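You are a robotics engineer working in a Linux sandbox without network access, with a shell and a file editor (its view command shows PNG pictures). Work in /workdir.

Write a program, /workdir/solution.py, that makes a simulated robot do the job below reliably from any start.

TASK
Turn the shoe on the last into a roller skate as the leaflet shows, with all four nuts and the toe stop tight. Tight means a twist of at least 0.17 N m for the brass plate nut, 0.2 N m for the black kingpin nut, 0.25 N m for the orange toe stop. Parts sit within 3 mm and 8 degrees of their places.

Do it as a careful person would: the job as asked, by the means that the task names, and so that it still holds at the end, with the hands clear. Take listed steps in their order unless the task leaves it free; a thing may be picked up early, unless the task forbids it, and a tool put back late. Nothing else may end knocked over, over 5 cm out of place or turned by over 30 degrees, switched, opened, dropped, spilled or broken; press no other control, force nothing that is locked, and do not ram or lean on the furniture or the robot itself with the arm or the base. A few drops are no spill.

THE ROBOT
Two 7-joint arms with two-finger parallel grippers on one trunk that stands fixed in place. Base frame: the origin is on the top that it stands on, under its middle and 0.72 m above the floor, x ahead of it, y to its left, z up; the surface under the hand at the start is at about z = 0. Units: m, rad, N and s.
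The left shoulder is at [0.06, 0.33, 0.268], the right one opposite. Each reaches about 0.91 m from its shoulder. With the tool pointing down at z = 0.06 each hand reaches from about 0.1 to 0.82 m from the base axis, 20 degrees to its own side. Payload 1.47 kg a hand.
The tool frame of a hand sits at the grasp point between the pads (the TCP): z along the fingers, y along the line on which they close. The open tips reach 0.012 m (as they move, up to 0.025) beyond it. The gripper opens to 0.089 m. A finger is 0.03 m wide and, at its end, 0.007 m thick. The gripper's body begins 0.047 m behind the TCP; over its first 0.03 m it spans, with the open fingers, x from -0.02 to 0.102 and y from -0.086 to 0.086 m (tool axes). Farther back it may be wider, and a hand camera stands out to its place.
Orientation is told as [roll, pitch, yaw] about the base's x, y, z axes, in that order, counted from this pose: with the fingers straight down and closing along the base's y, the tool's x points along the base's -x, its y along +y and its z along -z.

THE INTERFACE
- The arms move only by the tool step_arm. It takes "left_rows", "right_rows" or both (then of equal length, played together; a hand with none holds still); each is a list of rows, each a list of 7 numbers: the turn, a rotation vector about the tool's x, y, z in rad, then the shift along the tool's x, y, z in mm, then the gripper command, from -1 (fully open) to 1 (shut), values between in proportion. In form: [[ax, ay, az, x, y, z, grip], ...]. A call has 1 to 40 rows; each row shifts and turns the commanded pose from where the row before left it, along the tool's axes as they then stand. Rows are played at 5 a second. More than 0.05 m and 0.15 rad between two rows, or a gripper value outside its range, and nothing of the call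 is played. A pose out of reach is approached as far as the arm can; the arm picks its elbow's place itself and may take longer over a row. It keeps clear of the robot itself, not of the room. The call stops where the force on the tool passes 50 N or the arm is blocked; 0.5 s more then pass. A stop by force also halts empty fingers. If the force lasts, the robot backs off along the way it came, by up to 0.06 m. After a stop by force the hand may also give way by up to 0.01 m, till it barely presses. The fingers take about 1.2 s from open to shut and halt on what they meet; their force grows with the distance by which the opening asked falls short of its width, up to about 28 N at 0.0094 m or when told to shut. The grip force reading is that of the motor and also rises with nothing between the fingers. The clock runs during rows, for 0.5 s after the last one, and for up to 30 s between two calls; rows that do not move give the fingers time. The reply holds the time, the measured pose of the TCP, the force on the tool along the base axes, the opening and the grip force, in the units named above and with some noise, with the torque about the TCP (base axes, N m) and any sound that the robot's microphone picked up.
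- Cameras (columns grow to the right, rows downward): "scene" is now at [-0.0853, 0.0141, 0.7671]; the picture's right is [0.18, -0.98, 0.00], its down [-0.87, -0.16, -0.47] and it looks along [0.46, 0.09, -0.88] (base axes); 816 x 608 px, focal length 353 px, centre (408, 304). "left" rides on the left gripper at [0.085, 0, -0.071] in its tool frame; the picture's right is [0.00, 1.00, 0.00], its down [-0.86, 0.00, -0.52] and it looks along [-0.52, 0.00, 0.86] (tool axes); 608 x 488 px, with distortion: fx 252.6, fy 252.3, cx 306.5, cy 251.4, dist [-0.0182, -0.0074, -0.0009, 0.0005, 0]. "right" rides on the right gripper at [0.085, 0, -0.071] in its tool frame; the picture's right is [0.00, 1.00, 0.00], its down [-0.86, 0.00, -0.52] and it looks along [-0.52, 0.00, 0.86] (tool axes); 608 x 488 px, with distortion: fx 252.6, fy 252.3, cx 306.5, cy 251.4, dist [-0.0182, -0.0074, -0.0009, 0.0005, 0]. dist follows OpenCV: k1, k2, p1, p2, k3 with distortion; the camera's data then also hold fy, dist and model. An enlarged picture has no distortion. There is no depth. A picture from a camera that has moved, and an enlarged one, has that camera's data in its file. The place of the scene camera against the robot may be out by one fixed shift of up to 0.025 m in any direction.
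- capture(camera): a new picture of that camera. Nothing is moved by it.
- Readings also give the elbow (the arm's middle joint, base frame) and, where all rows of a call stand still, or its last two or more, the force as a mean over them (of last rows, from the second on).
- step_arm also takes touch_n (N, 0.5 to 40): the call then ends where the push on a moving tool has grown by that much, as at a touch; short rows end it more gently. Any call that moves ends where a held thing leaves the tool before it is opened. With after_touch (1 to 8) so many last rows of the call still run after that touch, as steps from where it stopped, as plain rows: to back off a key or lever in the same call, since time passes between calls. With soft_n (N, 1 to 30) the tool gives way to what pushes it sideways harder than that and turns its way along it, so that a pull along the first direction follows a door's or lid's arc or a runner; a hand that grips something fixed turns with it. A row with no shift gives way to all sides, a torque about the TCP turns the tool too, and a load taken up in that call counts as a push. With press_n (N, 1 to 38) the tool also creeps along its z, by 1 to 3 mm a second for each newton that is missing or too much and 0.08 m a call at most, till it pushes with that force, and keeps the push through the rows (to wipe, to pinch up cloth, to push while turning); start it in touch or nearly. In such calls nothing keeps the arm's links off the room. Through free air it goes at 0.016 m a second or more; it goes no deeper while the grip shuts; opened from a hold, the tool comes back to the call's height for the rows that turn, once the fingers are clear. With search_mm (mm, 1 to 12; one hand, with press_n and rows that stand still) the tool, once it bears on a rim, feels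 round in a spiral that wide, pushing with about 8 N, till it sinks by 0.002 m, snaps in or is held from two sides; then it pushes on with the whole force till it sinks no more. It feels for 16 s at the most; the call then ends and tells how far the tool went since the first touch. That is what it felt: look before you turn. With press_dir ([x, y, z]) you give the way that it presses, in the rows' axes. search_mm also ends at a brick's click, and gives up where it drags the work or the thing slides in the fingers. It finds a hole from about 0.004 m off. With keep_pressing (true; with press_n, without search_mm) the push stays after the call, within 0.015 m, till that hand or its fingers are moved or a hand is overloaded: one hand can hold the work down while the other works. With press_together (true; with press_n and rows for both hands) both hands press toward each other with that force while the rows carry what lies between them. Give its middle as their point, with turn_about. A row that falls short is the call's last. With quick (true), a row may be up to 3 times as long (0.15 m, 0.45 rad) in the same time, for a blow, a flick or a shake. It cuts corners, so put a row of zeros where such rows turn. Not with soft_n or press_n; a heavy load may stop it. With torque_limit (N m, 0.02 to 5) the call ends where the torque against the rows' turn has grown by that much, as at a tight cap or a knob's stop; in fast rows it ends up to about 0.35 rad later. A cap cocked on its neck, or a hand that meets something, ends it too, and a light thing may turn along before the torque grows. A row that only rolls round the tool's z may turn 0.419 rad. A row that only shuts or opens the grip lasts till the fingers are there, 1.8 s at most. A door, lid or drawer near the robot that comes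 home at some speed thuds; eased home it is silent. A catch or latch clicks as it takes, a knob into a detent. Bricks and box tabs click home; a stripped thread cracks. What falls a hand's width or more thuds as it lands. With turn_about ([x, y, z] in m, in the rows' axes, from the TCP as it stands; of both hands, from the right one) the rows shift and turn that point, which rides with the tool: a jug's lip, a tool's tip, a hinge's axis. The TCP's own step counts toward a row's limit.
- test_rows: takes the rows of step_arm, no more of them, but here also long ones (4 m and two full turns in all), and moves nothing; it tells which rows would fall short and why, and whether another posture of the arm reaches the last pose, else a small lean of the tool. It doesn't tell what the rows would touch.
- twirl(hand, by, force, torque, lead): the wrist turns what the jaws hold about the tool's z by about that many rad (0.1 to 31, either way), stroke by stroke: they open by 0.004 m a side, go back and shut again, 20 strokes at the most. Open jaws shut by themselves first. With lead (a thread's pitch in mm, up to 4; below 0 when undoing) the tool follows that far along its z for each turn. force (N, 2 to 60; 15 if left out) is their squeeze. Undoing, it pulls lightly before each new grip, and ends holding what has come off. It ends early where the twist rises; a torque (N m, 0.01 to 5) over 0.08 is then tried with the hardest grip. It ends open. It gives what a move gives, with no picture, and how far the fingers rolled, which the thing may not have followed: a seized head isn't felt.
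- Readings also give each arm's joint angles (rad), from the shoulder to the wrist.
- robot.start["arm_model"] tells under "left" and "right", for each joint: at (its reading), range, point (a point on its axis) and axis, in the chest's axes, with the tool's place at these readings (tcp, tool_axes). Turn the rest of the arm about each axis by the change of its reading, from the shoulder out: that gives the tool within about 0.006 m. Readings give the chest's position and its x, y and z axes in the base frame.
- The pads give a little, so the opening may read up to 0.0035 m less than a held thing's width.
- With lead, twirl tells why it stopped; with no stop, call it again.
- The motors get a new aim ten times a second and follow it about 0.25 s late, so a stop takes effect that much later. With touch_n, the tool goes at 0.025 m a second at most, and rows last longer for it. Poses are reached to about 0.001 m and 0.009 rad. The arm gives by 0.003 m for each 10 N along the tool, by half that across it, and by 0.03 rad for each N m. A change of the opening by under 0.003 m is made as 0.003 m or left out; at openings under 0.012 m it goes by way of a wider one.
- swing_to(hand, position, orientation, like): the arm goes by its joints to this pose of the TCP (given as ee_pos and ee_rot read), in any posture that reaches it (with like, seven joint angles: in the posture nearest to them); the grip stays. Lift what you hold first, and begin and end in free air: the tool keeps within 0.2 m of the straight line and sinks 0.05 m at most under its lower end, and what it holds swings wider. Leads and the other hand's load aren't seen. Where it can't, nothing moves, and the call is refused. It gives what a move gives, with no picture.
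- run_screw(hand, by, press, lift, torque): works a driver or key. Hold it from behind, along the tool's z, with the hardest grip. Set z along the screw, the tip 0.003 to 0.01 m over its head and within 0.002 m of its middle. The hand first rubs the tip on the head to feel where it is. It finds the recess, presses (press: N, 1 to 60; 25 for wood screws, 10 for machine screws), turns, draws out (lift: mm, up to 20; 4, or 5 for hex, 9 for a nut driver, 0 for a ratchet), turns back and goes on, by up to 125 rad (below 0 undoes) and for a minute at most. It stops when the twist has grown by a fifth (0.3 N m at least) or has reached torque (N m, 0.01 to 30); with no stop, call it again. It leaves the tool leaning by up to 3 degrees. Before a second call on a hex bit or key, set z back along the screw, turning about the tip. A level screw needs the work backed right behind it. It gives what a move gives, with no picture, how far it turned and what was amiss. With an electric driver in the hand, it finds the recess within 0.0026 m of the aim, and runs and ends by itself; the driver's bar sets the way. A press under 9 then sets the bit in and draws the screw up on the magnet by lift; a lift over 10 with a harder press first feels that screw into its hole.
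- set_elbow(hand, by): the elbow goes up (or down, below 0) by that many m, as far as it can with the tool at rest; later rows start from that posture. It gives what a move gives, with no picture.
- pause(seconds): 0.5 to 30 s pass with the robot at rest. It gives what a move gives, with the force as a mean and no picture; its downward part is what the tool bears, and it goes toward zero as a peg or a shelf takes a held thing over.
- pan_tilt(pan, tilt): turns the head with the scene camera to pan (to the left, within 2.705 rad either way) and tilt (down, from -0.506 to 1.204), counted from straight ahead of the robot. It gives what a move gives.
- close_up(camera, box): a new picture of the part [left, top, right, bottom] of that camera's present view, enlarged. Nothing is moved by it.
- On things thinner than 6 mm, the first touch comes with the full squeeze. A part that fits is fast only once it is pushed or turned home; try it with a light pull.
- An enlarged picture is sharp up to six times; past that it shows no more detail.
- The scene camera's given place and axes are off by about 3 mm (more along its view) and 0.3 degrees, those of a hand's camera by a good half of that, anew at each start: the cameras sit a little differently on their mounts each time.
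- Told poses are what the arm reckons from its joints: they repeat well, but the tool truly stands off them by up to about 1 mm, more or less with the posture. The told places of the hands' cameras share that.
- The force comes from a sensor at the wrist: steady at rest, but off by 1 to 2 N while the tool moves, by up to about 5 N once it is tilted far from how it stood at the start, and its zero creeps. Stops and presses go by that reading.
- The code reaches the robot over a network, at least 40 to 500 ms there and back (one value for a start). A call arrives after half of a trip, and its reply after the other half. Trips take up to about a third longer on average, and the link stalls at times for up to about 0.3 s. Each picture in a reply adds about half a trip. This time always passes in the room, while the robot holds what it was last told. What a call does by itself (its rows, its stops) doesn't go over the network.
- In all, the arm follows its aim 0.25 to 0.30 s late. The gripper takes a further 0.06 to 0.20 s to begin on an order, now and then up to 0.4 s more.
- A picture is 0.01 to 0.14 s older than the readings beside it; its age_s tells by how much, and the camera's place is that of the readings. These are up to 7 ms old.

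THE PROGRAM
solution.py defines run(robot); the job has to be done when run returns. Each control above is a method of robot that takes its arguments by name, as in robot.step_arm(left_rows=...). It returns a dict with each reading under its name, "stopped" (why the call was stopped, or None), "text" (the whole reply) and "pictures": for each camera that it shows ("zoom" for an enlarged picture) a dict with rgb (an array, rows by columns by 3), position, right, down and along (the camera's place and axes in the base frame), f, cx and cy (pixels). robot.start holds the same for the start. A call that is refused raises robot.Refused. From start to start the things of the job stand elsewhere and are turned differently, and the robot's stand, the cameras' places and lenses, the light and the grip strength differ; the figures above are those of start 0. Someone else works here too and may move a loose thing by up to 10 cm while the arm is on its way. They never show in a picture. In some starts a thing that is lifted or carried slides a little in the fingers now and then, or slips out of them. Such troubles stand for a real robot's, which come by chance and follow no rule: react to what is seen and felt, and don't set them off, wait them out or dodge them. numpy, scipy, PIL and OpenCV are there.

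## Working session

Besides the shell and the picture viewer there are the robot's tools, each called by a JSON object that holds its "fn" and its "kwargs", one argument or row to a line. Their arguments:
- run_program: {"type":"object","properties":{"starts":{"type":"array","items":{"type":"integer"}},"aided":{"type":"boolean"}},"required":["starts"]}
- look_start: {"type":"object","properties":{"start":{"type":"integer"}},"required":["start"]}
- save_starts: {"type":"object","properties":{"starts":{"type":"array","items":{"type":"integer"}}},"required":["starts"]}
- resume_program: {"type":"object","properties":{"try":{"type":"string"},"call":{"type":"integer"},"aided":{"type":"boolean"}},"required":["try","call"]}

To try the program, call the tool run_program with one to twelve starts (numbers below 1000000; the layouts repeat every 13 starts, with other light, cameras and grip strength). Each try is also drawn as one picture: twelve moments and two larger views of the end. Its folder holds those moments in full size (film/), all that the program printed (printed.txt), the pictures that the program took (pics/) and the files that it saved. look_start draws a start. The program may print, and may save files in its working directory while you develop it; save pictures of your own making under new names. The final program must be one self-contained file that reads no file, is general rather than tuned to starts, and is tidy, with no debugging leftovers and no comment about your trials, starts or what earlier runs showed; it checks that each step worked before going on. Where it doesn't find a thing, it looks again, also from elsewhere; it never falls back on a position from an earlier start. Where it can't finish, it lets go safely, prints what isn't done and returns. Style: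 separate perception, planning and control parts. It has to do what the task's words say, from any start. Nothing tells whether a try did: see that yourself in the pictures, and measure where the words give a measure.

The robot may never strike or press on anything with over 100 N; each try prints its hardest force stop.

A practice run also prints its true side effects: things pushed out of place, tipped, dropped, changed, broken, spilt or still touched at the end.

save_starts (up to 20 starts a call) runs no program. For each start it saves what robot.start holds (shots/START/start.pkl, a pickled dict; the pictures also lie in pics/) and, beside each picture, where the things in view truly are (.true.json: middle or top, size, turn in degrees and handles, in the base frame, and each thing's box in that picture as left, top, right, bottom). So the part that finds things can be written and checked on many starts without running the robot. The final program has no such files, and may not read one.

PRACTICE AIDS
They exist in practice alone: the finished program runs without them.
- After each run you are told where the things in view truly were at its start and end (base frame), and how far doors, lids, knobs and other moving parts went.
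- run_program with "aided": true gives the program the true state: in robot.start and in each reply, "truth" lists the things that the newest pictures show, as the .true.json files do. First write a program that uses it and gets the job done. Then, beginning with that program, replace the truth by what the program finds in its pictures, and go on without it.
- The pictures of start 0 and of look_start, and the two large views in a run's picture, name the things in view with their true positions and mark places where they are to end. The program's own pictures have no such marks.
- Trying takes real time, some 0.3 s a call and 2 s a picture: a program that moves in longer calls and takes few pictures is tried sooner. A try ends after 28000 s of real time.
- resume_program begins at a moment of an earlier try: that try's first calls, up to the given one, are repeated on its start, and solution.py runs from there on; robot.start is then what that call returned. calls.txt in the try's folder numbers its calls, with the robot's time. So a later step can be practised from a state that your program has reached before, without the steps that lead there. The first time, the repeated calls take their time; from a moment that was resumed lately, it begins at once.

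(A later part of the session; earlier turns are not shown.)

```bash
cd /workdir; ls; wc -l src/*; cat dev/build.sh
```

```text
dev
pics
runs
shots
solution.py
src
start0
   276 src/a_geometry.py
   189 src/b_kit.py
   171 src/c1_fitting.py
   345 src/c2_finding.py
   221 src/d_motion.py
   198 src/e_grasping.py
   195 src/f_arm.py
   196 src/g_looking.py
   340 src/h_handling.py
  2131 total
#!/bin/bash
# build.sh [extra files...]: solution.py = src/* (+ dev extras)
cd /workdir; cat src/*.py "$@" > solution.py; python3 -m pyflakes solution.py 2>/dev/null; python3 -c "import ast;ast.parse(open('solution.py').read())"; wc -l solution.py
```

```bash
cd /workdir; cat src/b_kit.py src/e_grasping.py
```

```text
# =================================================================================================
# The kit: the shapes of the parts, of the shoe on its board and of the hand
# =================================================================================================

@dataclass(frozen=True, eq=False)
class Part:
    name: str
    shape: Shape
    width: float            # where the jaws take it
    colour: tuple           # the ranges of its hue, saturation and value
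    bite: float             # how far the fingertips reach past the place where it is taken
    count: int = 2
    twist: float = 0.0      # N m that count as tight

    @cached_property
    def size(self):
        return length(self.shape.skin).max()


def tube(diameter, low, high, frame=np.eye(4), hole=0.0):
    return Lathe([(diameter / 2, low), (diameter / 2, high)], frame, hole / 2)


def pin(diameter, low, high, x):
    radius = diameter / 2
    return Lathe([(radius, low), (radius, high - 2), (radius - 1.2, high)], shift(x))


def ring(name, diameter, height, hole, colour, bite, **more):
    shape = Shape(tube(diameter, -height / 2, height / 2, hole=hole), step=1.5)
    return Part(name, shape, diameter, colour, bite, **more)


def colour(hue=(-40, 320), saturation=(0, 1), value=(45, 999)):
    return hue, saturation, value


def rounded(x, y, radius):
    """The corners of a rectangle with rounded ends."""
    middles = [(x[1] - radius, y[1] - radius), (x[0] + radius, y[1] - radius),
               (x[0] + radius, y[0] + radius), (x[1] - radius, y[0] + radius)]
    return [np.add(middle, radius * turn(Z, 90 * quarter + angle)[:2, 0])
            for quarter, middle in enumerate(middles) for angle in np.linspace(0, 90, 5)]


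# The shoe's frame lies on the sole, midway between its studs, with x towards the toe.  It is the
# frame of the seated plate, too.
STUD_X, KINGPIN_X, CUP_X, TOE_X, PLATE_MIDDLE = 21.0, 58.0, 86.0, 129.0, 22.5
STUD_TIP, KINGPIN_TIP, TOE_TIP, KINGPIN_WIDTH = 18.0, 57.0, 27.0, 8.0
TABLE_TOP, BOARD_TOP, SOLE_TOP = 0.0, 11.0, 151.0       # in the robot's frame
BOARD_X, BOARD_Y = (-402.0, 434.0), (-199.0, 99.0)

PLATE = Part("plate", Shape(
    Prism(rounded((-125, 125), (-20, 20), 16), (0, 6), shift(PLATE_MIDDLE)),
    *(tube(6.5, 6, 6.3, shift(side * STUD_X)) for side in (-1, 1)),          # the holes, as marks
    *(tube(25, 6, 10, shift(side * KINGPIN_X)) for side in (-1, 1)),
    *(pin(KINGPIN_WIDTH, 10, KINGPIN_TIP, side * KINGPIN_X) for side in (-1, 1)),
    *(tube(17, 6, 18, shift(side * CUP_X), 9) for side in (-1, 1)),
    pin(8, 6, TOE_TIP, TOE_X)), width=40, colour=colour((195, 230), (0.38, 1)), bite=2, count=1)

# A truck's frame lies in the middle of its axle (y), with x towards the eye for the kingpin.
# On the ground it rolls until the eye droops onto it, but may stay at any other angle.
EYE_X, PIVOT_X, WHEEL_Y, WHEEL_WIDTH, TRUCK_DROOP = 24.5, -3.5, 47.0, 29.0, 23.0
WHEEL = [(23, -15), (25.9, -12.1), (26.9, -9), (26.9, 9), (25.9, 12.1), (23, 15)]
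TRUCK = Part("truck", Shape(
    *(Lathe(WHEEL, shift(y=side * WHEEL_Y) @ turn(X, 90)) for side in (-1, 1)),
    Prism([(7, -6), (7, 4), (4.5, 7), (-4.5, 7), (-7, 4), (-7, -6)], (-30, 30), turn(X, 90)),
    Prism([(-11, -13.5), (11, -13.5), (30, -6), (-30, -6)], (-7, 7), turn(Z, 90) @ turn(X, 90)),
    tube(7, -26, -13.5, shift(PIVOT_X)),
    tube(25, -11.5, -7.3, shift(EYE_X), 9.2)), width=14, colour=colour((40, 75), (0.42, 1)), bite=2.5)

BRASS = ring("brass nut", 20.7, 12, 6.5, colour((37, 80), (0.16, 1)), 3.5, twist=0.17)
RED = ring("red cushion", 23.8, 12, 9.6, colour((-20, 12), (0.35, 1)), 3)
WHITE = ring("white cushion", 21.8, 12, 9.4, colour(saturation=(0, 0.22), value=(110, 999)), 3)
RETAINER = ring("retainer", 25.6, 5, 9.8, colour(saturation=(0, 0.18), value=(72, 999)), 3.2)
BLACK = ring("black nut", 24.7, 12.6, 8.5, colour(saturation=(0, 0.45), value=(0, 88)), 3.3, twist=0.2)
GREEN = ring("green spacer", 21.6, 10, 9.8, colour((115, 170), (0.28, 1)), 2.5, count=1)
TOE_STOP = Part("toe stop", Shape(tube(25.7, -16, -2.5, hole=8.5), Lathe([(20, -2.5), (21, 11), (17, 14), (8, 16)])),
                width=41.5, colour=colour((12, 40), (0.47, 1)), bite=5, count=1, twist=0.25)
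RINGS = (BRASS, RED, WHITE, RETAINER, BLACK, GREEN)
LARGE = (PLATE, TRUCK, TOE_STOP)
ROUND = (TOE_STOP, *RINGS)
PITCH = 1.0                                              # of the threads


@dataclass(frozen=True, eq=False)
class Seat:
    name: str
    part: Part
    pose: np.ndarray        # in the plate's frame
    entry: float            # how far above the seat the part meets the tip of its pin
    landing: float = 0.0    # how far above the seat a nut comes to rest on its thread
    tips: float = 0.0       # the height of the fingertips that screw it down


def both_ends(part, x, z, *more):
    return [Seat(f"{part.name} at the {end}", part, turn(Z, yaw) @ shift(-x, 0, z), *more)
            for end, yaw in (("heel", 0), ("toe", 180))]


HEEL_TRUCK, TOE_TRUCK = both_ends(TRUCK, KINGPIN_X + EYE_X, 36, 33)
LEAFLET = [Seat("plate", PLATE, np.eye(4), STUD_TIP),
           *both_ends(BRASS, STUD_X, 11.8, 12, 6, 12.8),
           *both_ends(RED, KINGPIN_X, 17.4, 46),
           HEEL_TRUCK, TOE_TRUCK,
           *both_ends(WHITE, KINGPIN_X, 34.1, 29),
           *both_ends(RETAINER, KINGPIN_X, 42.7, 17),
           *both_ends(BLACK, KINGPIN_X, 51.7, 11.5, 8, 49),
           Seat("green spacer", GREEN, shift(TOE_X, 0, 10.8), 21),
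           Seat("toe stop", TOE_STOP, shift(TOE_X, 0, 31.5), 11.5, 6, 38)]

STUDS = Shape(*(pin(6, 0, STUD_TIP, side * STUD_X) for side in (-1, 1)), step=1.0)
SOLE_RIM = np.array([(-125, 0), (-121, -15), (-108, -29), (-90, -37), (-10, -37), (10, -39), (50, -48),
                     (80, -49), (110, -46), (135, -35), (149, -20), (153, -6), (147, 10), (128, 33),
                     (110, 45), (75, 50), (0, 42), (-90, 37), (-108, 29), (-121, 15)])
SOLE = Shape(Prism(SOLE_RIM, (-1, 0)), step=5.0)
FLOOR = BOARD_TOP - SOLE_TOP                             # the board's top in the shoe's frame
SHOE = Shape(Prism(SOLE_RIM * (1.05, 1.14), (-62, 0)), Prism(SOLE_RIM * (0.97, 0.9), (-88, -62)),
             Prism(rounded((-112, 85), (-34, 34), 30), (FLOOR, -88)),
             Prism(rounded((-101, 101), (-63, 63), 22), (FLOOR, FLOOR + 12)), step=3.5)
PEGS = [(-234.5, -5), (-344.5, -5)]
BATTENS = shift(10.5, -145, FLOOR + 10)                  # the middle between their tops
RESTS = [*(Box((x - 5, x + 5), (-170, -120), (FLOOR, FLOOR + 10)) for x in (-84.5, 105.5)),    # battens
         *(Box((x - 8, x + 8), (-37, -3), (FLOOR, FLOOR + 7.5)) for x in (335, 397))]          # blocks
STANDS = Shape(*RESTS, *(tube(diameter, FLOOR, FLOOR + height, shift(*peg))
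                         for peg in PEGS for diameter, height in ((16, 14.5), (7.5, 26))))
SOLE_DECK, PLATE_DECK = Box((-125, 153), (-42, 42), (-1, 0)), Box((-102, 147), (-20, 20), (0, 6))
FOOT_DECK = Box((-94, 94), (-56, 56), (FLOOR, FLOOR + 12))                               # of the last
BOARD = Box(BOARD_X, BOARD_Y, (TABLE_TOP - SOLE_TOP, FLOOR))
BOARD_COLOUR = np.array([122.0, 131.0, 127.0])
TREAD_COLOUR = colour((30, 46), (0.19, 0.33), (0, 999))


class Ground:
    """The table with the board on it, placed by the pose of the shoe."""

    def __init__(self, shoe, plated=False):
        self.shoe, self.back = shoe, inverse(shoe)
        self.rests = [*RESTS, FOOT_DECK, SOLE_DECK, *[PLATE_DECK] * plated]

    def over(self, box, points, margin=0.0):
        local = carry(self.back, points)[..., :2]
        return ((local > box.low[:2] - margin) & (local < box.high[:2] + margin)).all(-1)

    def level(self, points, margin=0.0, bare=False):
        """The height of the top under each point; a bare one is that of the board or the table."""
        levels = np.full(points.shape[:-1], TABLE_TOP)
        for box in [BOARD] if bare else [BOARD, *self.rests]:
            top = SOLE_TOP + box.high[2]
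            levels = np.maximum(levels, top * (self.over(box, points, margin) & (points[..., 2] > top - 50)))
        return levels

    def outward(self, place):
        """The level direction from the board to a place at or beyond its rim."""
        local = carry(self.back, place)
        return self.shoe[:3, :3] @ unit((local - np.clip(local, BOARD.low + 15, BOARD.high - 15)) * (1, 1, 0))

    def gap(self, shape, pose):
        """How far a shape could sink from a pose."""
        points = carry(pose, shape.skin)
        return (points[:, 2] - self.level(points, -1.5)).min()


CAMERA_PLACE = np.array([85.0, 0.0, -71.0])              # in the tool's frame
WIDEST_OPENING = 89.0


def finger_reach(opening):
    """How far the fingertips stand out beyond the TCP."""
    return np.sqrt(55.0 ** 2 - (opening / 2 - 9) ** 2) - 30.3


@lru_cache(maxsize=None)
def hand_shape(narrow, wide):
    """The room that the hand takes while its opening goes from narrow to wide."""
    tip, root, inner, outer = finger_reach(narrow), finger_reach(wide), narrow / 2, wide / 2
    finger = [((-15.5, 15.5), (inner, outer + 7), (root - 38, tip)),
              ((-8.5, 8.5), (inner, outer + 14), (root - 38, tip - 9)),
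              ((-14.5, 14.5), (inner, outer + 16.5), (root - 44, tip - 38)),
              ((-14.5, 14.5), (min(inner, 15), outer + 22), (root - 49, tip - 44)),
              ((-14.5, 14.5), (min(inner, 10), outer + 34), (-47, tip - 49)),
              ((-8.0, 8.0), (inner, min(outer + 53, 87)), (-90, tip - 59))]
    body = [((-23, 31), (-53, 53), (-90, -46)), ((-38, 38), (-53, 53), (-155, -90)),
            ((-56, -23), (-19, 19), (-122, -78)), ((73, 111), (-22, 22), (-101, -62)),
            ((31, 80), (-8, 8), (-128, -85)), ((-42, 42), (-42, 42), (-290, -155))]
    return Shape(*(Box(x, np.multiply(y, side), z) for x, y, z in finger for side in (-1, 1)),
                 *(Box(*limits) for limits in body))


# =================================================================================================
# Planning: how to take a part, how to bring it to its seat and where to put it down
# =================================================================================================

STEEPEST = 62.0         # the tool's tilt
HOVER = 75.0            # the gap between a carried part and the sole
RELEASE = 6.0           # how much wider the jaws go to leave a part
COCKED = 10.0           # a part that is tilted more on its pin will not slide down


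@dataclass
class Grasp:
    tool: np.ndarray        # where the jaws shut
    load: Thing             # the part in the tool's frame, once they are shut
    opening: float
    cost: float
    run_up: float                   # how far the hand goes straight in
    ready: np.ndarray = None        # the posture from which it does

    @property
    def before(self):
        return self.tool @ shift(z=-self.run_up)

    @property
    def after(self):
        return shift(z=60) @ self.tool


def squared(thing):
    """The pose of a round part, turned about its axis till its y axis lies level."""
    axis = thing.pose[:3, 2]
    heading = np.arctan2(axis[1], axis[0]) if length(axis[:2]) > 1e-3 else 0.0
    return shift(*thing.place) @ spin(heading * Z) @ turn(Y, angle_between(axis, Z))


def holds(part):
    """The ways to hold a part, as (cost, the tool's pose in the part's frame)."""
    def tool(aside=0.0, short=0.0, width=part.width):
        return DOWN @ shift(-aside, 0, part.bite - short - finger_reach(width))

    if part is PLATE:
        by_edges = [(0.0, shift(14, 0, 3) @ turn(Z, yaw) @ tool()) for yaw in (0, 180)]
        by_kingpin = [(3 - side + abs(aside) / 8,
                       shift(side * KINGPIN_X, 0, 30) @ turn(Z, yaw) @ turn(Y, lean) @ tool(aside, 0, KINGPIN_WIDTH))
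                      for side in (1, -1) for yaw in (-90, 90) for lean in range(-120, 121, 10) for aside in (0, -8, 8)]
        return by_edges + by_kingpin
    if part is TRUCK:
        by_hanger = [(roll / 4, turn(Y, -roll) @ shift(y=side * 14) @ turn(Z, yaw) @ tool())
                     for roll in (0, 8) for side in (-1, 1) for yaw in (-90, 90)]
        by_wheel = [(2.0, turn(Y, -roll) @ shift(y=side * WHEEL_Y) @ turn(Z, yaw) @ tool(0, 14, WHEEL_WIDTH))
                    for roll in range(-275, 76, 10) for side in (-1, 1) for yaw in (0, 180)]
        return by_hanger + by_wheel
    waist = 8 if part is TOE_STOP else 0
    return [(abs(lean) / 10 + off_centre + off_depth, shift(z=waist) @ turn(Y, lean) @ tool(aside, short))
            for lean in (*range(-165, 166, 15), -8, 8, -20, 20, -37, 37)
            for aside, off_centre in ((3, 0), (-4, 0.6), (10, 1.2), (-10, 1.2))
            for short, off_depth in ((0, 0), (2, 1), (-3, 0))[:3 if abs(lean) > 20 else 2]]


def grasp_poses(thing, hold):
    """The tool poses at which shutting the jaws gives a hold."""
    if thing.part not in ROUND:
        return [thing.pose @ hold]
    pose = squared(thing)
    return [pose @ turn(Z, yaw) @ hold for yaw in range(0, 360, 15)]


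def seatings(room, seat, place, load, joints):
    """The (tool pose, posture above it) pairs that bring a load to rest on its pin, the best first."""
    if tilt_of(inverse(load.pose) @ DOWN) > (24 if load.part in ROUND else 12) or load.width != load.part.width:
        return
    boxes = hand_shape(round(load.width), round(load.width + RELEASE)).solids
    now, ranked = room.arm.forward(joints)[0], []
    for yaw in range(0, 360, 15) if load.part in ROUND else [0]:
        tool = shift(z=seat.landing) @ place @ turn(Z, yaw) @ inverse(load.pose)
        gap = min(room.clearance(boxes, shift(z=z) @ tool, enough=4) for z in (0, 15))
        if gap > 0.8 or load.part not in ROUND:
            ranked.append((gap_between(now, tool)[1] / 200 - gap, yaw, tool))
    for *_, tool in sorted(ranked):
        posture = room.reach(hover_over(tool, load), tool)
        if posture is not None:
            yield tool, posture


def hover_over(tool, load):
    return shift(z=SOLE_TOP + HOVER - carry(tool, load.points)[:, 2].min()) @ tool


def lettings(load):
    """The (cost, turn, height) at which a load can be let go over level ground, so that it comes to
    lie well; the best first."""
    part = load.part
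    if part in ROUND:
        tipping = (9,) if part is TOE_STOP else (11, 22, 32, 110)
        tilts = {side * tilt for tilt in (0, *tipping, 80, 90, 100, 170, 180) for side in (-1, 1)}
    else:
        tilts = [TRUCK_DROOP, 33, *range(10, -231, -10)] if part is TRUCK else [0, -25, 25, -108, 108]
    hand = hand_shape(round(load.width), round(load.width + 2 * RELEASE))
    found = []
    for tilt in tilts:
        lying = turn(X if part is PLATE else Y, tilt)
        tool = lying @ inverse(load.pose)
        if tilt_of(tool @ DOWN) <= STEEPEST:
            bottom, tips = carry(lying, part.shape.skin)[:, 2].min(), carry(tool, hand.skin)[:, 2].min() - 0.7
            if tips > bottom - 2.5:
                wrong = abs(tilt - TRUCK_DROOP * (part is TRUCK))
                cost = wrong / 10 + max(bottom - tips, 0) + tilt_of(tool @ DOWN) / 25
                found.append((cost, lying, -min(bottom, tips)))
    return sorted(found, key=lambda letting: letting[0])


def put_downs(room, load, near):
    """The (tool pose, posture above it) pairs that lay a load on a free spot of the board, or the
    plate back on its battens."""
    part, ground = load.part, room.ground
    spots = carry(ground.shoe, [(x, y, FLOOR) for x in spaced(*BOARD_X, 30) for y in spaced(*BOARD_Y, 30)])
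    spots = spots[ground.over(BOARD, spots, -min(part.size, 50) - 22)]
    spots = [spot for spot in spots if length((room.points - spot)[:, :2]).min() > min(part.size, 45) + 22]
    tall = room.points[room.points[:, 2] > 100]
    spots.sort(key=lambda spot: length(spot - near) + 2 * abs(length((spot - room.arm.shoulder)[:2]) - 400)
               - 3 * min(length((tall - spot)[:, :2]).min(), 140))
    places = [ground.shoe @ BATTENS @ turn(Z, yaw) @ shift(-PLATE_MIDDLE) for yaw in (0, 180) if part is PLATE]
    places += [shift(*spot) @ turn(Z, yaw) for spot in spots[:25] for yaw in range(0, 360, 30)]
    boxes = hand_boxes(load.width + 2 * RELEASE, load)
    for (_, lying, height), place in itertools.product(lettings(load), places):
        tool = shift(z=height) @ place @ lying @ inverse(load.pose)
        if room.clearance(boxes, shift(z=15) @ tool, -50 * Z) > 14:
            posture = room.reach(shift(z=60) @ tool, tool, tool @ shift(z=-50))
            if posture is not None:
                yield tool, posture


def grasps(thing, wanted=None):
    """All ways to take a thing, the plainest first; those turned otherwise than wanted cost more."""
    found, run_up = [], 85 if thing.part in RINGS else 100
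    for cost, hold in holds(thing.part):
        load = Thing(thing.part, inverse(hold))
        for tool in grasp_poses(thing, hold):
            tilt = angle_between(tool[:3, 2], -Z)
            if tilt <= STEEPEST and all(sum(gap_between(tool, failed)) > 10 for failed in thing.failed):
                awkward = tilt / 30 + 3 * abs(tool[2, 1])
                astray = 0 if wanted is None or gap_between(tool, wanted)[1] < 18 else 2.5
                found += [Grasp(tool, load, load.width + play, cost + awkward + astray + tight, run_up)
                          for play, tight in ((12, 0), (7, 1.5))]
    return sorted(found, key=lambda grasp: grasp.cost)


def approach(room, grasp):
    """The posture from which the hand goes straight in to a grasp and lifts the thing, or None."""
    cramped = length(carry(grasp.tool, WRIST) - room.arm.shoulder) < CRAMPED
    while cramped and grasp.run_up < 120 and room.arm.posture(grasp.before) is None:
        grasp.run_up += 20
    poses = grasp.before, grasp.tool, grasp.after
    postures = (room.reach(*poses, swivel=swivel) for swivel in ((0, SWIVEL, -SWIVEL) if cramped else (0,)))
    return next((posture for posture in postures if posture is not None), None)


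def best_grasp(room, thing, seat, place, joints, wanted=None):
    """The handiest way for one arm to take a thing for its seat, or None.

    A grasp from which the thing has to be put down and taken anew costs more.
    """
    @lru_cache(maxsize=None)
    def sequel(load):
        if next(seatings(room, seat, place, load, joints), None):
            return 0.0
        return min([5 + cost for cost, *_ in lettings(load)], default=np.inf)

    best, least_gap = None, 0.8 if thing.part is PLATE and tilt_of(thing.pose) < 5 else 2.0     # it is that thin
    for grasp in grasps(thing, wanted):
        limit = np.inf if best is None else best.cost
        if grasp.cost >= limit:
            break
        if grasp.cost + sequel(grasp.load) >= limit:
            continue
        hand = hand_shape(round(grasp.load.width), round(grasp.opening))
        gap = room.clearance(hand.solids, grasp.tool, -60 * Z, enough=8)
        height = room.height_of(carry(grasp.tool, hand.skin)) if gap > least_gap else 0
        grasp.cost += sequel(grasp.load) + (8 - gap) / 3 + max(2 - height, 0)
        if height > 0.6 and grasp.cost < limit:
            grasp.ready = approach(room, grasp)
            if grasp.ready is not None:
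                grasp.cost += 0.3 * travel_time(joints, grasp.ready) + 2 * abs(grasp.ready[2])
                best = grasp if grasp.cost < limit else best
    return best


def grasps_on_pin(room, thing, seat, place, joints):
    """The ways to take hold of a part that is on its pin, or hangs cocked on the tip."""
    if tilt_of(thing.pose) > COCKED:
        yield from filter(None, [best_grasp(room, thing, seat, place, joints)])
    opening = thing.part.width + RELEASE * (1 if thing.part in ROUND else 2)
    for cost, hold in sorted(holds(thing.part), key=lambda choice: choice[0])[:8]:
        load = Thing(thing.part, inverse(hold))
        ways = seatings(room, seat, moved_to(place, thing.place - seat.landing * Z), load, joints)
        yield from (Grasp(tool, load, opening, cost, 0, posture) for tool, posture in itertools.islice(ways, 2))
```

```bash
cd /workdir; cat src/h_handling.py src/g_looking.py
```

```text
# =================================================================================================
# Control: taking, placing and screwing
# =================================================================================================

WRIST_SWEEP = 2.6           # rad either way
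PATIENCE = 10               # troubles in one step


def draw_back(bench):
    """Brings the hand out from under what overhangs it; returns why it was stopped, or None."""
    arm = bench.arm
    pose = way_out(bench.room(), arm.aim, hand_boxes(arm.width))
    return arm.move(pose, 10, touch_n=15) if gap_between(arm.aim, pose)[0] > 1 else None


def rise(bench):
    """Lifts the hand straight up till it is clear of everything; a load that is caught stays behind."""
    arm, room = bench.arm, bench.room()
    draw_back(bench)
    boxes = hand_boxes(arm.width, arm.load)
    for height in range(0, 270, 10):
        tool = shift(z=height) @ arm.aim
        if room.clearance(boxes, tool) > 25 and tool[2, 3] > 75:
            break
    if not height:
        return
    caught = arm.load is not None and (arm.move(shift(z=10) @ arm.aim, 2, touch_n=11) or arm.move(tool, 10, touch_n=11))
    if caught:
        arm.let_go()
    if arm.move(tool, 20) or caught:
        raise Trouble(f"the {arm.side} hand met something on its way up")


def plan_grasp(bench, arm, thing, seat, wanted=None):
    return best_grasp(bench.room(arm, thing), thing, seat, bench.scene.place_for(seat), arm.joints, wanted)


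def look_closely(bench, arms, thing):
    """Looks at a loose thing and at what lies around it, with the first of some arms that can;
    returns the enlarged picture."""
    for arm in arms:
        bench.use(arm)
        if bench.view(thing.place, 170 if thing.part in RINGS else 210):
            look_round(bench)
            return examine(bench, thing)
    raise Trouble(f"the {thing.part.name} cannot be looked at")


def get_ready(bench, thing, seat):
    """Brings the handier arm in front of a thing, looking at it on the way; returns the grasp."""
    arm = bench.arm_for(thing.place)
    first = look_closely(bench, (arm, bench.other(arm)), thing)
    arm = bench.arm
    grasp = plan_grasp(bench, arm, thing, seat)
    if grasp is None or grasp.cost > 7:
        rival = plan_grasp(bench, bench.other(arm), thing, seat)
        if rival is not None and (grasp is None or rival.cost + 2 < grasp.cost):
            arm = bench.other(arm)
            first = look_closely(bench, [arm], thing)
            grasp = plan_grasp(bench, arm, thing, seat)
    seen_twice = False
    for _ in range(10):
        if grasp is None:
            break
        arm.grip(grasp.opening)
        way, angle = gap_between(arm.tool, grasp.before)
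        in_front = seen_twice and way < 22 and angle < 18
        if in_front and arm.can_reach(grasp.tool):
            return grasp
        if not in_front and arm.go(bench.room(), grasp.ready):
            examine(bench, thing, [first])
            seen_twice = True
        else:
            thing.failed.append(grasp.tool)
        grasp = plan_grasp(bench, arm, thing, seat, grasp.tool)
    raise Trouble(f"there is no way to take the {thing.part.name}")


def close_on(arm, tool, load):
    """Goes straight in to a tool pose and shuts the jaws on a part."""
    part, opening = load.part, arm.opening
    stopped = arm.move(tool @ shift(z=-45), 25) or arm.settle(tool @ shift(z=-14))
    stopped = stopped or arm.move(arm.aim @ shift(z=carry(inverse(arm.tool), place_of(tool))[2]), 3, touch_n=4)
    if stopped and gap_between(arm.tool, tool)[0] > 2.5:
        raise Trouble(f"the fingers met something on their way to the {part.name}")
    if stopped:
        arm.move(arm.aim @ shift(z=-0.7))
    arm.grip(0)
    if not -2.5 < arm.width - load.width < 3.2:
        arm.grip(opening)
        raise Trouble(f"the jaws did not get the {part.name}")
    miss = carry(inverse(arm.tool), place_of(tool)) * (1, 0, 1)
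    arm.load = Thing(part, shift(*miss) @ load.pose)


def take(bench, seat):
    """Picks up a part for a seat."""
    scene, part = bench.scene, seat.part
    if scene.missing(part):
        search(bench, [part])
    if scene.missing(part):                 # nothing better turned up
        bench.vain_searches += 1
        scene.misses.clear()
    if not scene.lying(part):
        raise Trouble(f"no {part.name} is to be found")
    thing = min(scene.lying(part), key=lambda thing: (scene.setbacks(thing), -thing.quality))
    scene.misses.append(thing)
    grasp = get_ready(bench, thing, seat)
    arm = bench.arm
    try:
        close_on(arm, grasp.tool, grasp.load)
    except Trouble:
        thing.failed.append(grasp.tool)
        arm.move(grasp.before, 20)
        raise
    scene.misses.pop()
    scene.loose.remove(thing)
    if arm.move(shift(z=15) @ arm.aim, 8, touch_n=15) or draw_back(bench) or arm.move(shift(z=45) @ arm.aim, 20):
        raise Trouble(f"the {part.name} does not come away")


def put_down(bench):
    """Lays what the hand holds on a free spot of the board."""
    arm, room = bench.arm, bench.room()
    for tool, posture in itertools.islice(put_downs(room, arm.load, place_of(arm.tool)), 12):
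        if arm.go(room, posture) and arm.can_reach(tool):
            arm.move(shift(z=14) @ tool, 10, touch_n=7) or arm.move(shift(z=-2) @ tool, 3, touch_n=4)
            bench.scene.add(Thing(arm.load.part, arm.tool @ arm.load.pose))
            arm.let_go(2 * RELEASE)
            arm.move(arm.aim @ shift(z=-50), 15)
            return
    raise Trouble(f"there is no place for the {arm.load.part.name}")


def bring_over(bench, seat):
    """Carries the load above its pin; returns the tool pose at which it will come to rest on it, or
    None if it cannot go on as it is held."""
    arm, room, place = bench.arm, bench.room(), bench.scene.place_for(seat)
    for looked in (False, True, True):
        for tool, posture in itertools.islice(seatings(room, seat, place, arm.load, arm.joints), 4):
            way, angle = gap_between(arm.tool, hover_over(tool, arm.load))
            if looked and way < 30 and angle < 25:
                return tool
            if arm.go(room, posture):
                look_at_load(bench)
                break
        else:
            break
    return None


def lower(arm, seat, tool):
    """Lowers the load down its pin, feeling for the hole where it meets a rim.

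    A nut that sinks past its thread is upside down.
    """
    def left():
        return arm.tool[2, 3] - tool[2, 3]

    def sink():
        if left() > -4:
            arm.move(shift(z=-left() - 4.5) @ arm.aim, 3, touch_n=4)

    part, slack = seat.part, min(2.5, 0.45 * (seat.entry - seat.landing))
    for _ in range(3):
        sink()
        for feeling in ({}, {"search_mm": 4}):
            if left() > slack:
                arm.play([arm.row()] * 5, press_n=6, press_dir=(-arm.tool[2, :3]).tolist(), **feeling)
                if part.twist and left() <= slack:
                    arm.move(shift(z=1.5) @ arm.aim)
                    sink()
        if left() <= -3.3:
            if part.twist:
                arm.load = Thing(part, arm.load.pose @ turn(X, 180))
            raise Trouble(f"the {part.name} does not come to rest where it should")
        if left() <= 2.5:
            return
    if part.twist or left() > seat.entry - 6:
        raise Trouble(f"the {part.name} does not go on its pin")


def put_on(bench, seat):
    """Puts the load on its pin and lets go; False if it cannot go on as it is held."""
    arm, tool = bench.arm, bring_over(bench, seat)
    if tool is None:
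        return False
    above = shift(z=seat.entry - seat.landing + 6) @ tool
    if sum(gap_between(arm.aim, hover_over(tool, arm.load))) > 6:
        arm.move(hover_over(tool, arm.load), 15)
    if arm.settle(above):
        raise Trouble(f"the {seat.part.name} met something above its pin")
    lower(arm, seat, tool)
    arm.let_go()
    return True


def take_hold_on_pin(bench, seat, seen):
    """Grips a part where it was seen on its pin."""
    arm, room = bench.arm, bench.room()
    for grasp in grasps_on_pin(room, seen, seat, bench.scene.place_for(seat), arm.joints):
        arm.grip(grasp.opening)
        if arm.go(room, grasp.ready):
            close_on(arm, grasp.tool, grasp.load)
            return
    raise Trouble(f"the {seat.name} is out of reach")


def screw_down(bench, seat):
    """Turns the nut that the open jaws stand around, stroke by stroke, till it is tight.

    A nut that never gets tight is kept in the jaws, and taken to be upside down.
    """
    arm, part = bench.arm, seat.part
    axis = bench.scene.skate @ shift(seat.pose[0, 3], 0, seat.tips + finger_reach(part.width))

    def stroke(angle, pitch, step):
        count = max(1, int(np.ceil(abs(angle) / step)))
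        return [arm.row(shift(z=pitch * angle / count / (2 * np.pi)) @ spin(angle / count * Z))] * count

    def take_anew(roll):
        arm.grip(part.width + 5)
        centred = axis @ turn(Z, heading_of(inverse(axis) @ arm.aim @ DOWN)) @ DOWN
        rows = arm.rows_to(centred, 5) + stroke(min(roll - arm.roll, 0), 0, 0.41)
        if arm.play(rows):
            raise Trouble(f"the fingers met something beside the {seat.name}")
        arm.grip(0)
        if abs(arm.width - part.width) > 2.5:
            arm.grip(part.width + 5)
            raise Trouble(f"the {seat.name} is not between the jaws")

    twist, snug = 1.35 * part.twist, False
    for _ in range(20):
        take_anew(1.0 if snug else -WRIST_SWEEP)
        if not snug:
            snug = "torque" in (arm.play(stroke(WRIST_SWEEP - arm.roll, 1.2 * PITCH, 0.41), torque_limit=0.1) or "")
        elif "torque" in (arm.play(stroke(1.2, 0, 0.04), torque_limit=twist) or ""):
            arm.grip(part.width + 5)
            return
        else:
            twist, snug = max(twist - 0.015, 1.15 * part.twist), False
    arm.load = Thing(part, inverse(arm.tool) @ bench.scene.place_for(seat) @ turn(X, 180))
    raise Trouble(f"the {seat.name} does not get tight")


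# =================================================================================================
# Control: the job
# =================================================================================================

def free_hand(bench):
    """Brings the hand clear and lays down what it holds."""
    rise(bench)
    if bench.arm.load is not None:
        put_down(bench)


def fit_part(bench, seat, on_pin):
    """Fits a loose part, or finishes the one that was seen on the pin; False if the part has to be
    laid down and taken anew."""
    if on_pin is None:
        take(bench, seat)
    else:
        take_hold_on_pin(bench, seat, on_pin)
        height = on_pin.place[2] - bench.scene.place_for(seat)[2, 3]
        if seat.part.twist and height < seat.landing + 2 and tilt_of(on_pin.pose) < COCKED:
            bench.arm.let_go()
        else:
            rise(bench)
    if bench.arm.load is not None and not put_on(bench, seat):
        return False
    if seat.part.twist:
        screw_down(bench, seat)
    return True


def do_step(bench, seat, troubles):
    """Does one step of the leaflet and makes sure of it.

    Screwing and troubles may have shifted the plate, and after troubles the part may be on its pin.
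    """
    fitted, part, on_pin = bench.scene.fitted, seat.part, None
    free_hand(bench)
    if fitted and (troubles or fitted[-1].part is PLATE or fitted[-1].part.twist):
        measure_plate(bench)
    if troubles:
        seen, height = look_at_pin(bench, seat)
        if height < SEATED and seen.quality > PLAINLY and not part.twist:
            return
        on_pin = seen if seen.quality > (0.46 if part is PLATE or troubles > 2 else 0.25 + 0.07 * troubles) else None
    for _ in range(6):
        finished, on_pin = fit_part(bench, seat, on_pin), None
        free_hand(bench)
        if finished:
            seen, height = look_at_pin(bench, seat)
            if height < SEATED and seen.quality > FAINTLY:
                return
            raise Trouble(f"the {part.name} is not seen in its place")
    raise Trouble(f"the {part.name} does not come to lie the right way up")


def assemble(bench):
    """Goes through the leaflet, and tries each step again where it runs into trouble."""
    scene, troubles = bench.scene, Counter()
    while scene.open_seats:
        seat = scene.open_seats[0]
        try:
            do_step(bench, seat, troubles[seat])
        except Trouble as trouble:
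            print(f"{seat.name}: {trouble}")
            troubles[seat] += 1
            if troubles[seat] >= PATIENCE or bench.vain_searches > 2:
                raise Trouble(f"the {seat.name} could not be fitted") from trouble
            continue
        print(f"{seat.name}: done")
        scene.fitted.append(seat)
        if seat is TOE_TRUCK and troubles[seat]:            # in falling it may have upset the other one
            scene.fitted.remove(HEEL_TRUCK)
            troubles[HEEL_TRUCK] += 1


def run(robot):
    bench = None
    try:
        bench = Bench(robot)
        for arm in bench.arms[::-1]:
            measure_shoe(bench, arm)
            arm.grip(36)
        search(bench, (*LARGE, *RINGS))
        assemble(bench)
    except (Trouble, robot.Refused) as trouble:
        print(f"Stopped: {trouble}.")
        print("Not done: " + ", ".join(seat.name for seat in (bench.scene.open_seats if bench else LEAFLET)) + ".")
    if bench is not None and bench.arm is not None:
        try:
            free_hand(bench)
            bench.park(bench.arm)
        except (Trouble, robot.Refused) as trouble:
            print(f"The hand is not clear: {trouble}.")


# =================================================================================================
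# Control: looking
# =================================================================================================

TABLE_MIDDLE = np.array([300.0, 0.0, 0.0])
SEATED = 2.5                # a part that is less high above its seat counts as on it


def find_shoe(robot):
    """The shoe's rough pose, from the first pictures or else by turning the head."""
    def pictures():
        yield from (robot.start["pictures"][camera] for camera in ("left", "right", "scene"))
        for pan, tilt in itertools.product((0.0, 0.5, -0.5), (1.15, 0.85)):
            robot.pan_tilt(pan=pan, tilt=tilt)
            yield robot.capture(camera="scene")["pictures"]["scene"]

    for data in pictures():
        fit = find_sole(Picture(data), TABLE_MIDDLE, 220)
        if fit.quality > 0.6:
            return fit.pose
    raise Trouble("the shoe is not to be seen")


def views_around(bench, tool, yaws):
    """Takes the tool to a pose in the skate's frame, turned by each of some yaws; yields at each."""
    arm, room = bench.arm, bench.room()
    postures = [room.reach(bench.scene.skate @ tool @ turn(Z, yaw) @ DOWN) for yaw in yaws]
    postures = sorted((posture for posture in postures if posture is not None), key=lambda posture: posture[6])
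    if postures and abs(postures[-1][6] - arm.joints[6]) < abs(postures[0][6] - arm.joints[6]):
        postures.reverse()
    yield from (posture for posture in postures if arm.go(room, posture))


def measure_shoe(bench, arm):
    """Finds the studs from four sides, which also tells how the camera sits on the hand."""
    scene = bench.scene
    bench.use(arm)
    for first_yaw in (0, 30, 60):
        if not bench.view(place_of(scene.shoe), 240 + first_yaw):
            continue
        arm.tint = 1.0
        picture = arm.picture(scene.solids([]))
        tint = board_tint(picture, scene.ground)
        arm.tint = 1.0 if tint is None else tint
        picture.screens = picture.screens[:1]
        sole = find_sole(picture, place_of(scene.shoe), 45)
        if sole.quality > 0.5 and bench.other(arm).shoe is None:
            scene.shoe = sole.pose
        sightings = []
        for _ in views_around(bench, shift(z=75), range(first_yaw, 360, 90)):
            studs = find_studs(arm.picture([], carry(scene.shoe, 9 * Z), 40), scene.shoe)
            if studs.quality > 0.45:
                sightings.append((arm.tool, studs.pose))
        if len(sightings) >= 3:
            shoe, camera_error, disagreement = calibrate(sightings)
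            if disagreement < 1.3:
                scene.shoe = arm.shoe = shoe
                arm.camera_error = camera_error
                return
    raise Trouble(f"the {arm.side} camera does not make out the studs")


def measure_plate(bench):
    """Finds the plate on the sole: its holes have play, and the shoe can creep over the board."""
    scene = bench.scene
    for yaws, reach in (((90, 270), 0), ((60, 240), 20), ((120, 300), 60)):
        others = [(seat.part.shape, scene.place_for(seat)) for seat in scene.fitted[1:]]
        pictures = [bench.arm.picture(others) for _ in views_around(bench, shift(22, 0, 110 + reach), yaws)]
        start = scene.skate
        if reach and pictures:
            poses = [start @ turn(Z, yaw) for yaw in np.arange(-reach / 2, reach / 2 + 1, 2)]
            start = search_shape(PLATE.shape, poses, pictures[-1], reach, 1.2)[0].pose
        fit = fit_shape(PLATE.shape, start, pictures, (2.5, 2.5, 0.5, 0.3, 0.3, 2), 2.5)
        if fit.quality > 0.4:
            plate = inverse(scene.shoe) @ fit.pose
            scene.plate = shift(*plate[:2, 3]) @ turn(Z, heading_of(plate))
            return
    raise Trouble("the plate is not to be seen on the sole")


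def inspect(bench, parts, rough, earlier=(), before=None):
    """Takes an enlarged picture of a place; returns which of some parts lies there, and the picture."""
    picture = bench.close_up(place_of(rough), max(parts, key=lambda part: part.size))
    return identify(parts, rough, [*earlier, picture], bench.scene.ground, before), picture


def recheck(bench, thing, earlier=()):
    """Takes an enlarged picture of a loose thing, corrects or forgets it, and returns the picture."""
    scene = bench.scene
    parts = [part for part in RINGS if scene.wanted(part)] if thing.part in RINGS else [thing.part]
    found, picture = inspect(bench, parts, thing.rough, earlier, thing.pose if thing.part in LARGE else None)
    if found is not None and found.part is thing.part:
        thing.correct(found)
    else:
        scene.loose.remove(thing)
        if found is not None:
            scene.add(found)
    return picture


def look_round(bench, least=0.11, thorough=False):
    """Takes a picture and brings what is known of the loose parts in it up to date.

    A thorough look takes in the sole as well, and trusts no earlier sighting.
    """
    scene = bench.scene
    picture = bench.arm.picture(scene.solids([]))
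    on_sole, on_ground = sole_view(picture, scene.ground), ground_view(picture, scene.ground)

    def plain(place, radius, itself=None):
        points = place + radius * np.array([X, Y, -X, -Y])
        large = [(thing.part.shape, thing.pose) for thing in scene.loose if thing.part in LARGE and thing is not itself]
        return in_range(picture, place) and (picture.shows(points) & ~screened(points, picture.eye, large)).all()

    def matches(thing, rough):
        return length(picture.onto_level(thing.place, rough[2, 3]) - place_of(rough)) < 8 + thing.part.size / 4

    for kinds in (*([part] for part in LARGE), RINGS):
        parts = [part for part in kinds if scene.wanted(part)]
        if not parts:
            continue
        views = (on_sole, on_ground) if thorough or PLATE in parts else (on_ground,)
        hints = [rough for view in views
                 for rough in (find_spots(view, least) if kinds is RINGS else find_patches(parts[0], view))]
        for thing in list(scene.loose):
            if thing in scene.loose and thing.part in parts and plain(thing.place, 0.6 * thing.part.size, thing):
                if thorough or not any(matches(thing, rough) for rough in hints):
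                    recheck(bench, thing)
        for rough in hints:
            place = place_of(rough)
            known = any(matches(thing, rough) for thing in scene.loose if thing.part in parts)
            if not known and plain(place, 4) and all(length(place - other) > 9 for other in bench.dismissed):
                found, _ = inspect(bench, parts, rough)
                if found is not None:
                    scene.add(found)
                if found not in scene.loose:
                    bench.dismissed.append(place)
    return picture


def search(bench, parts):
    """Looks over the board, then over the sole and the table too, till all of some parts are found."""
    scene = bench.scene
    for margin, height, least in ((0, 330, 0.11), (100, 260, 0.07), (60, 200, 0.04)):
        bench.dismissed = []
        xs, ys = (spaced(low - margin, high + margin, 30) for low, high in (BOARD_X, BOARD_Y))
        on_sole = [(x, y, 9) for x in spaced(-120, 150, 20) for y in (-32, 32) if margin or parts == [PLATE]]
        unseen = carry(scene.shoe, [(x, y, FLOOR + 9) for x in xs for y in ys] + on_sole)
        unseen = unseen[~SHOE.holds(carry(inverse(scene.shoe), unseen)) & ~scene.trunk.holds(unseen)]
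        for _ in range(18):
            if not any(scene.missing(part) for part in parts):
                return
            if len(unseen):
                crowd = (length(unseen[:, None] - unseen) < 0.4 * height).sum(1)
                handy = [1 if bench.arm_for(place) is bench.arm else 0.2 for place in unseen]
                target = unseen[np.argmax(crowd * handy / (300 + length(unseen - place_of(bench.arm.tool))))]
                bench.use(bench.arm_for(target))
                if bench.view(target, height):
                    picture = look_round(bench, least, thorough=margin > 0)
                    seen = in_range(picture, unseen) & picture.shows(unseen)
                    unseen = unseen[~(seen & (np.abs(unseen[:, 2] - target[2]) < 50))]
                unseen = unseen[length(unseen - target) > 45]


def examine(bench, thing, earlier=()):
    """Makes sure of a loose thing by an enlarged picture, and returns the picture."""
    picture = recheck(bench, thing, earlier) if thing in bench.scene.loose else None
    if thing not in bench.scene.loose:
        raise Trouble(f"the {thing.part.name} is no longer where it was seen")
    return picture


def look_at_load(bench):
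    arm = bench.arm
    picture = arm.picture([], carry(arm.tool, arm.load.place), arm.load.part.size + 14)
    arm.load = find_in_hand(arm.load, arm.tool, picture)


def look_at_pin(bench, seat):
    """The best sighting of the part on its pin, and how far above its seat that is."""
    place = bench.scene.place_for(seat)
    tip = shift(z=seat.entry - 5) @ place
    seen, height = Thing(seat.part, place, 0.0), 0.0
    at_hand = [None] if length((place_of(bench.arm.tool) - place_of(place))[:2]) < 30 else []
    for _ in itertools.chain(at_hand, views_around(bench, shift(seat.pose[0, 3], 0, 125), (0, 180))):
        found = find_on_pin(seat, place, bench.close_up(place_of(place) + seat.entry / 3 * Z, seat.part))
        if max(found.quality, seen.quality) < FAINTLY and seat.part in ROUND:
            cocked = find_on_tip(seat.part, tip, bench.close_up(place_of(tip), seat.part))
            found = cocked if cocked.quality > PLAINLY else found
        if found.quality > seen.quality:
            seen, height = found, found.place[2] - place[2, 3]
        if height < SEATED and seen.quality > PLAINLY:
            break
    return seen, height
```

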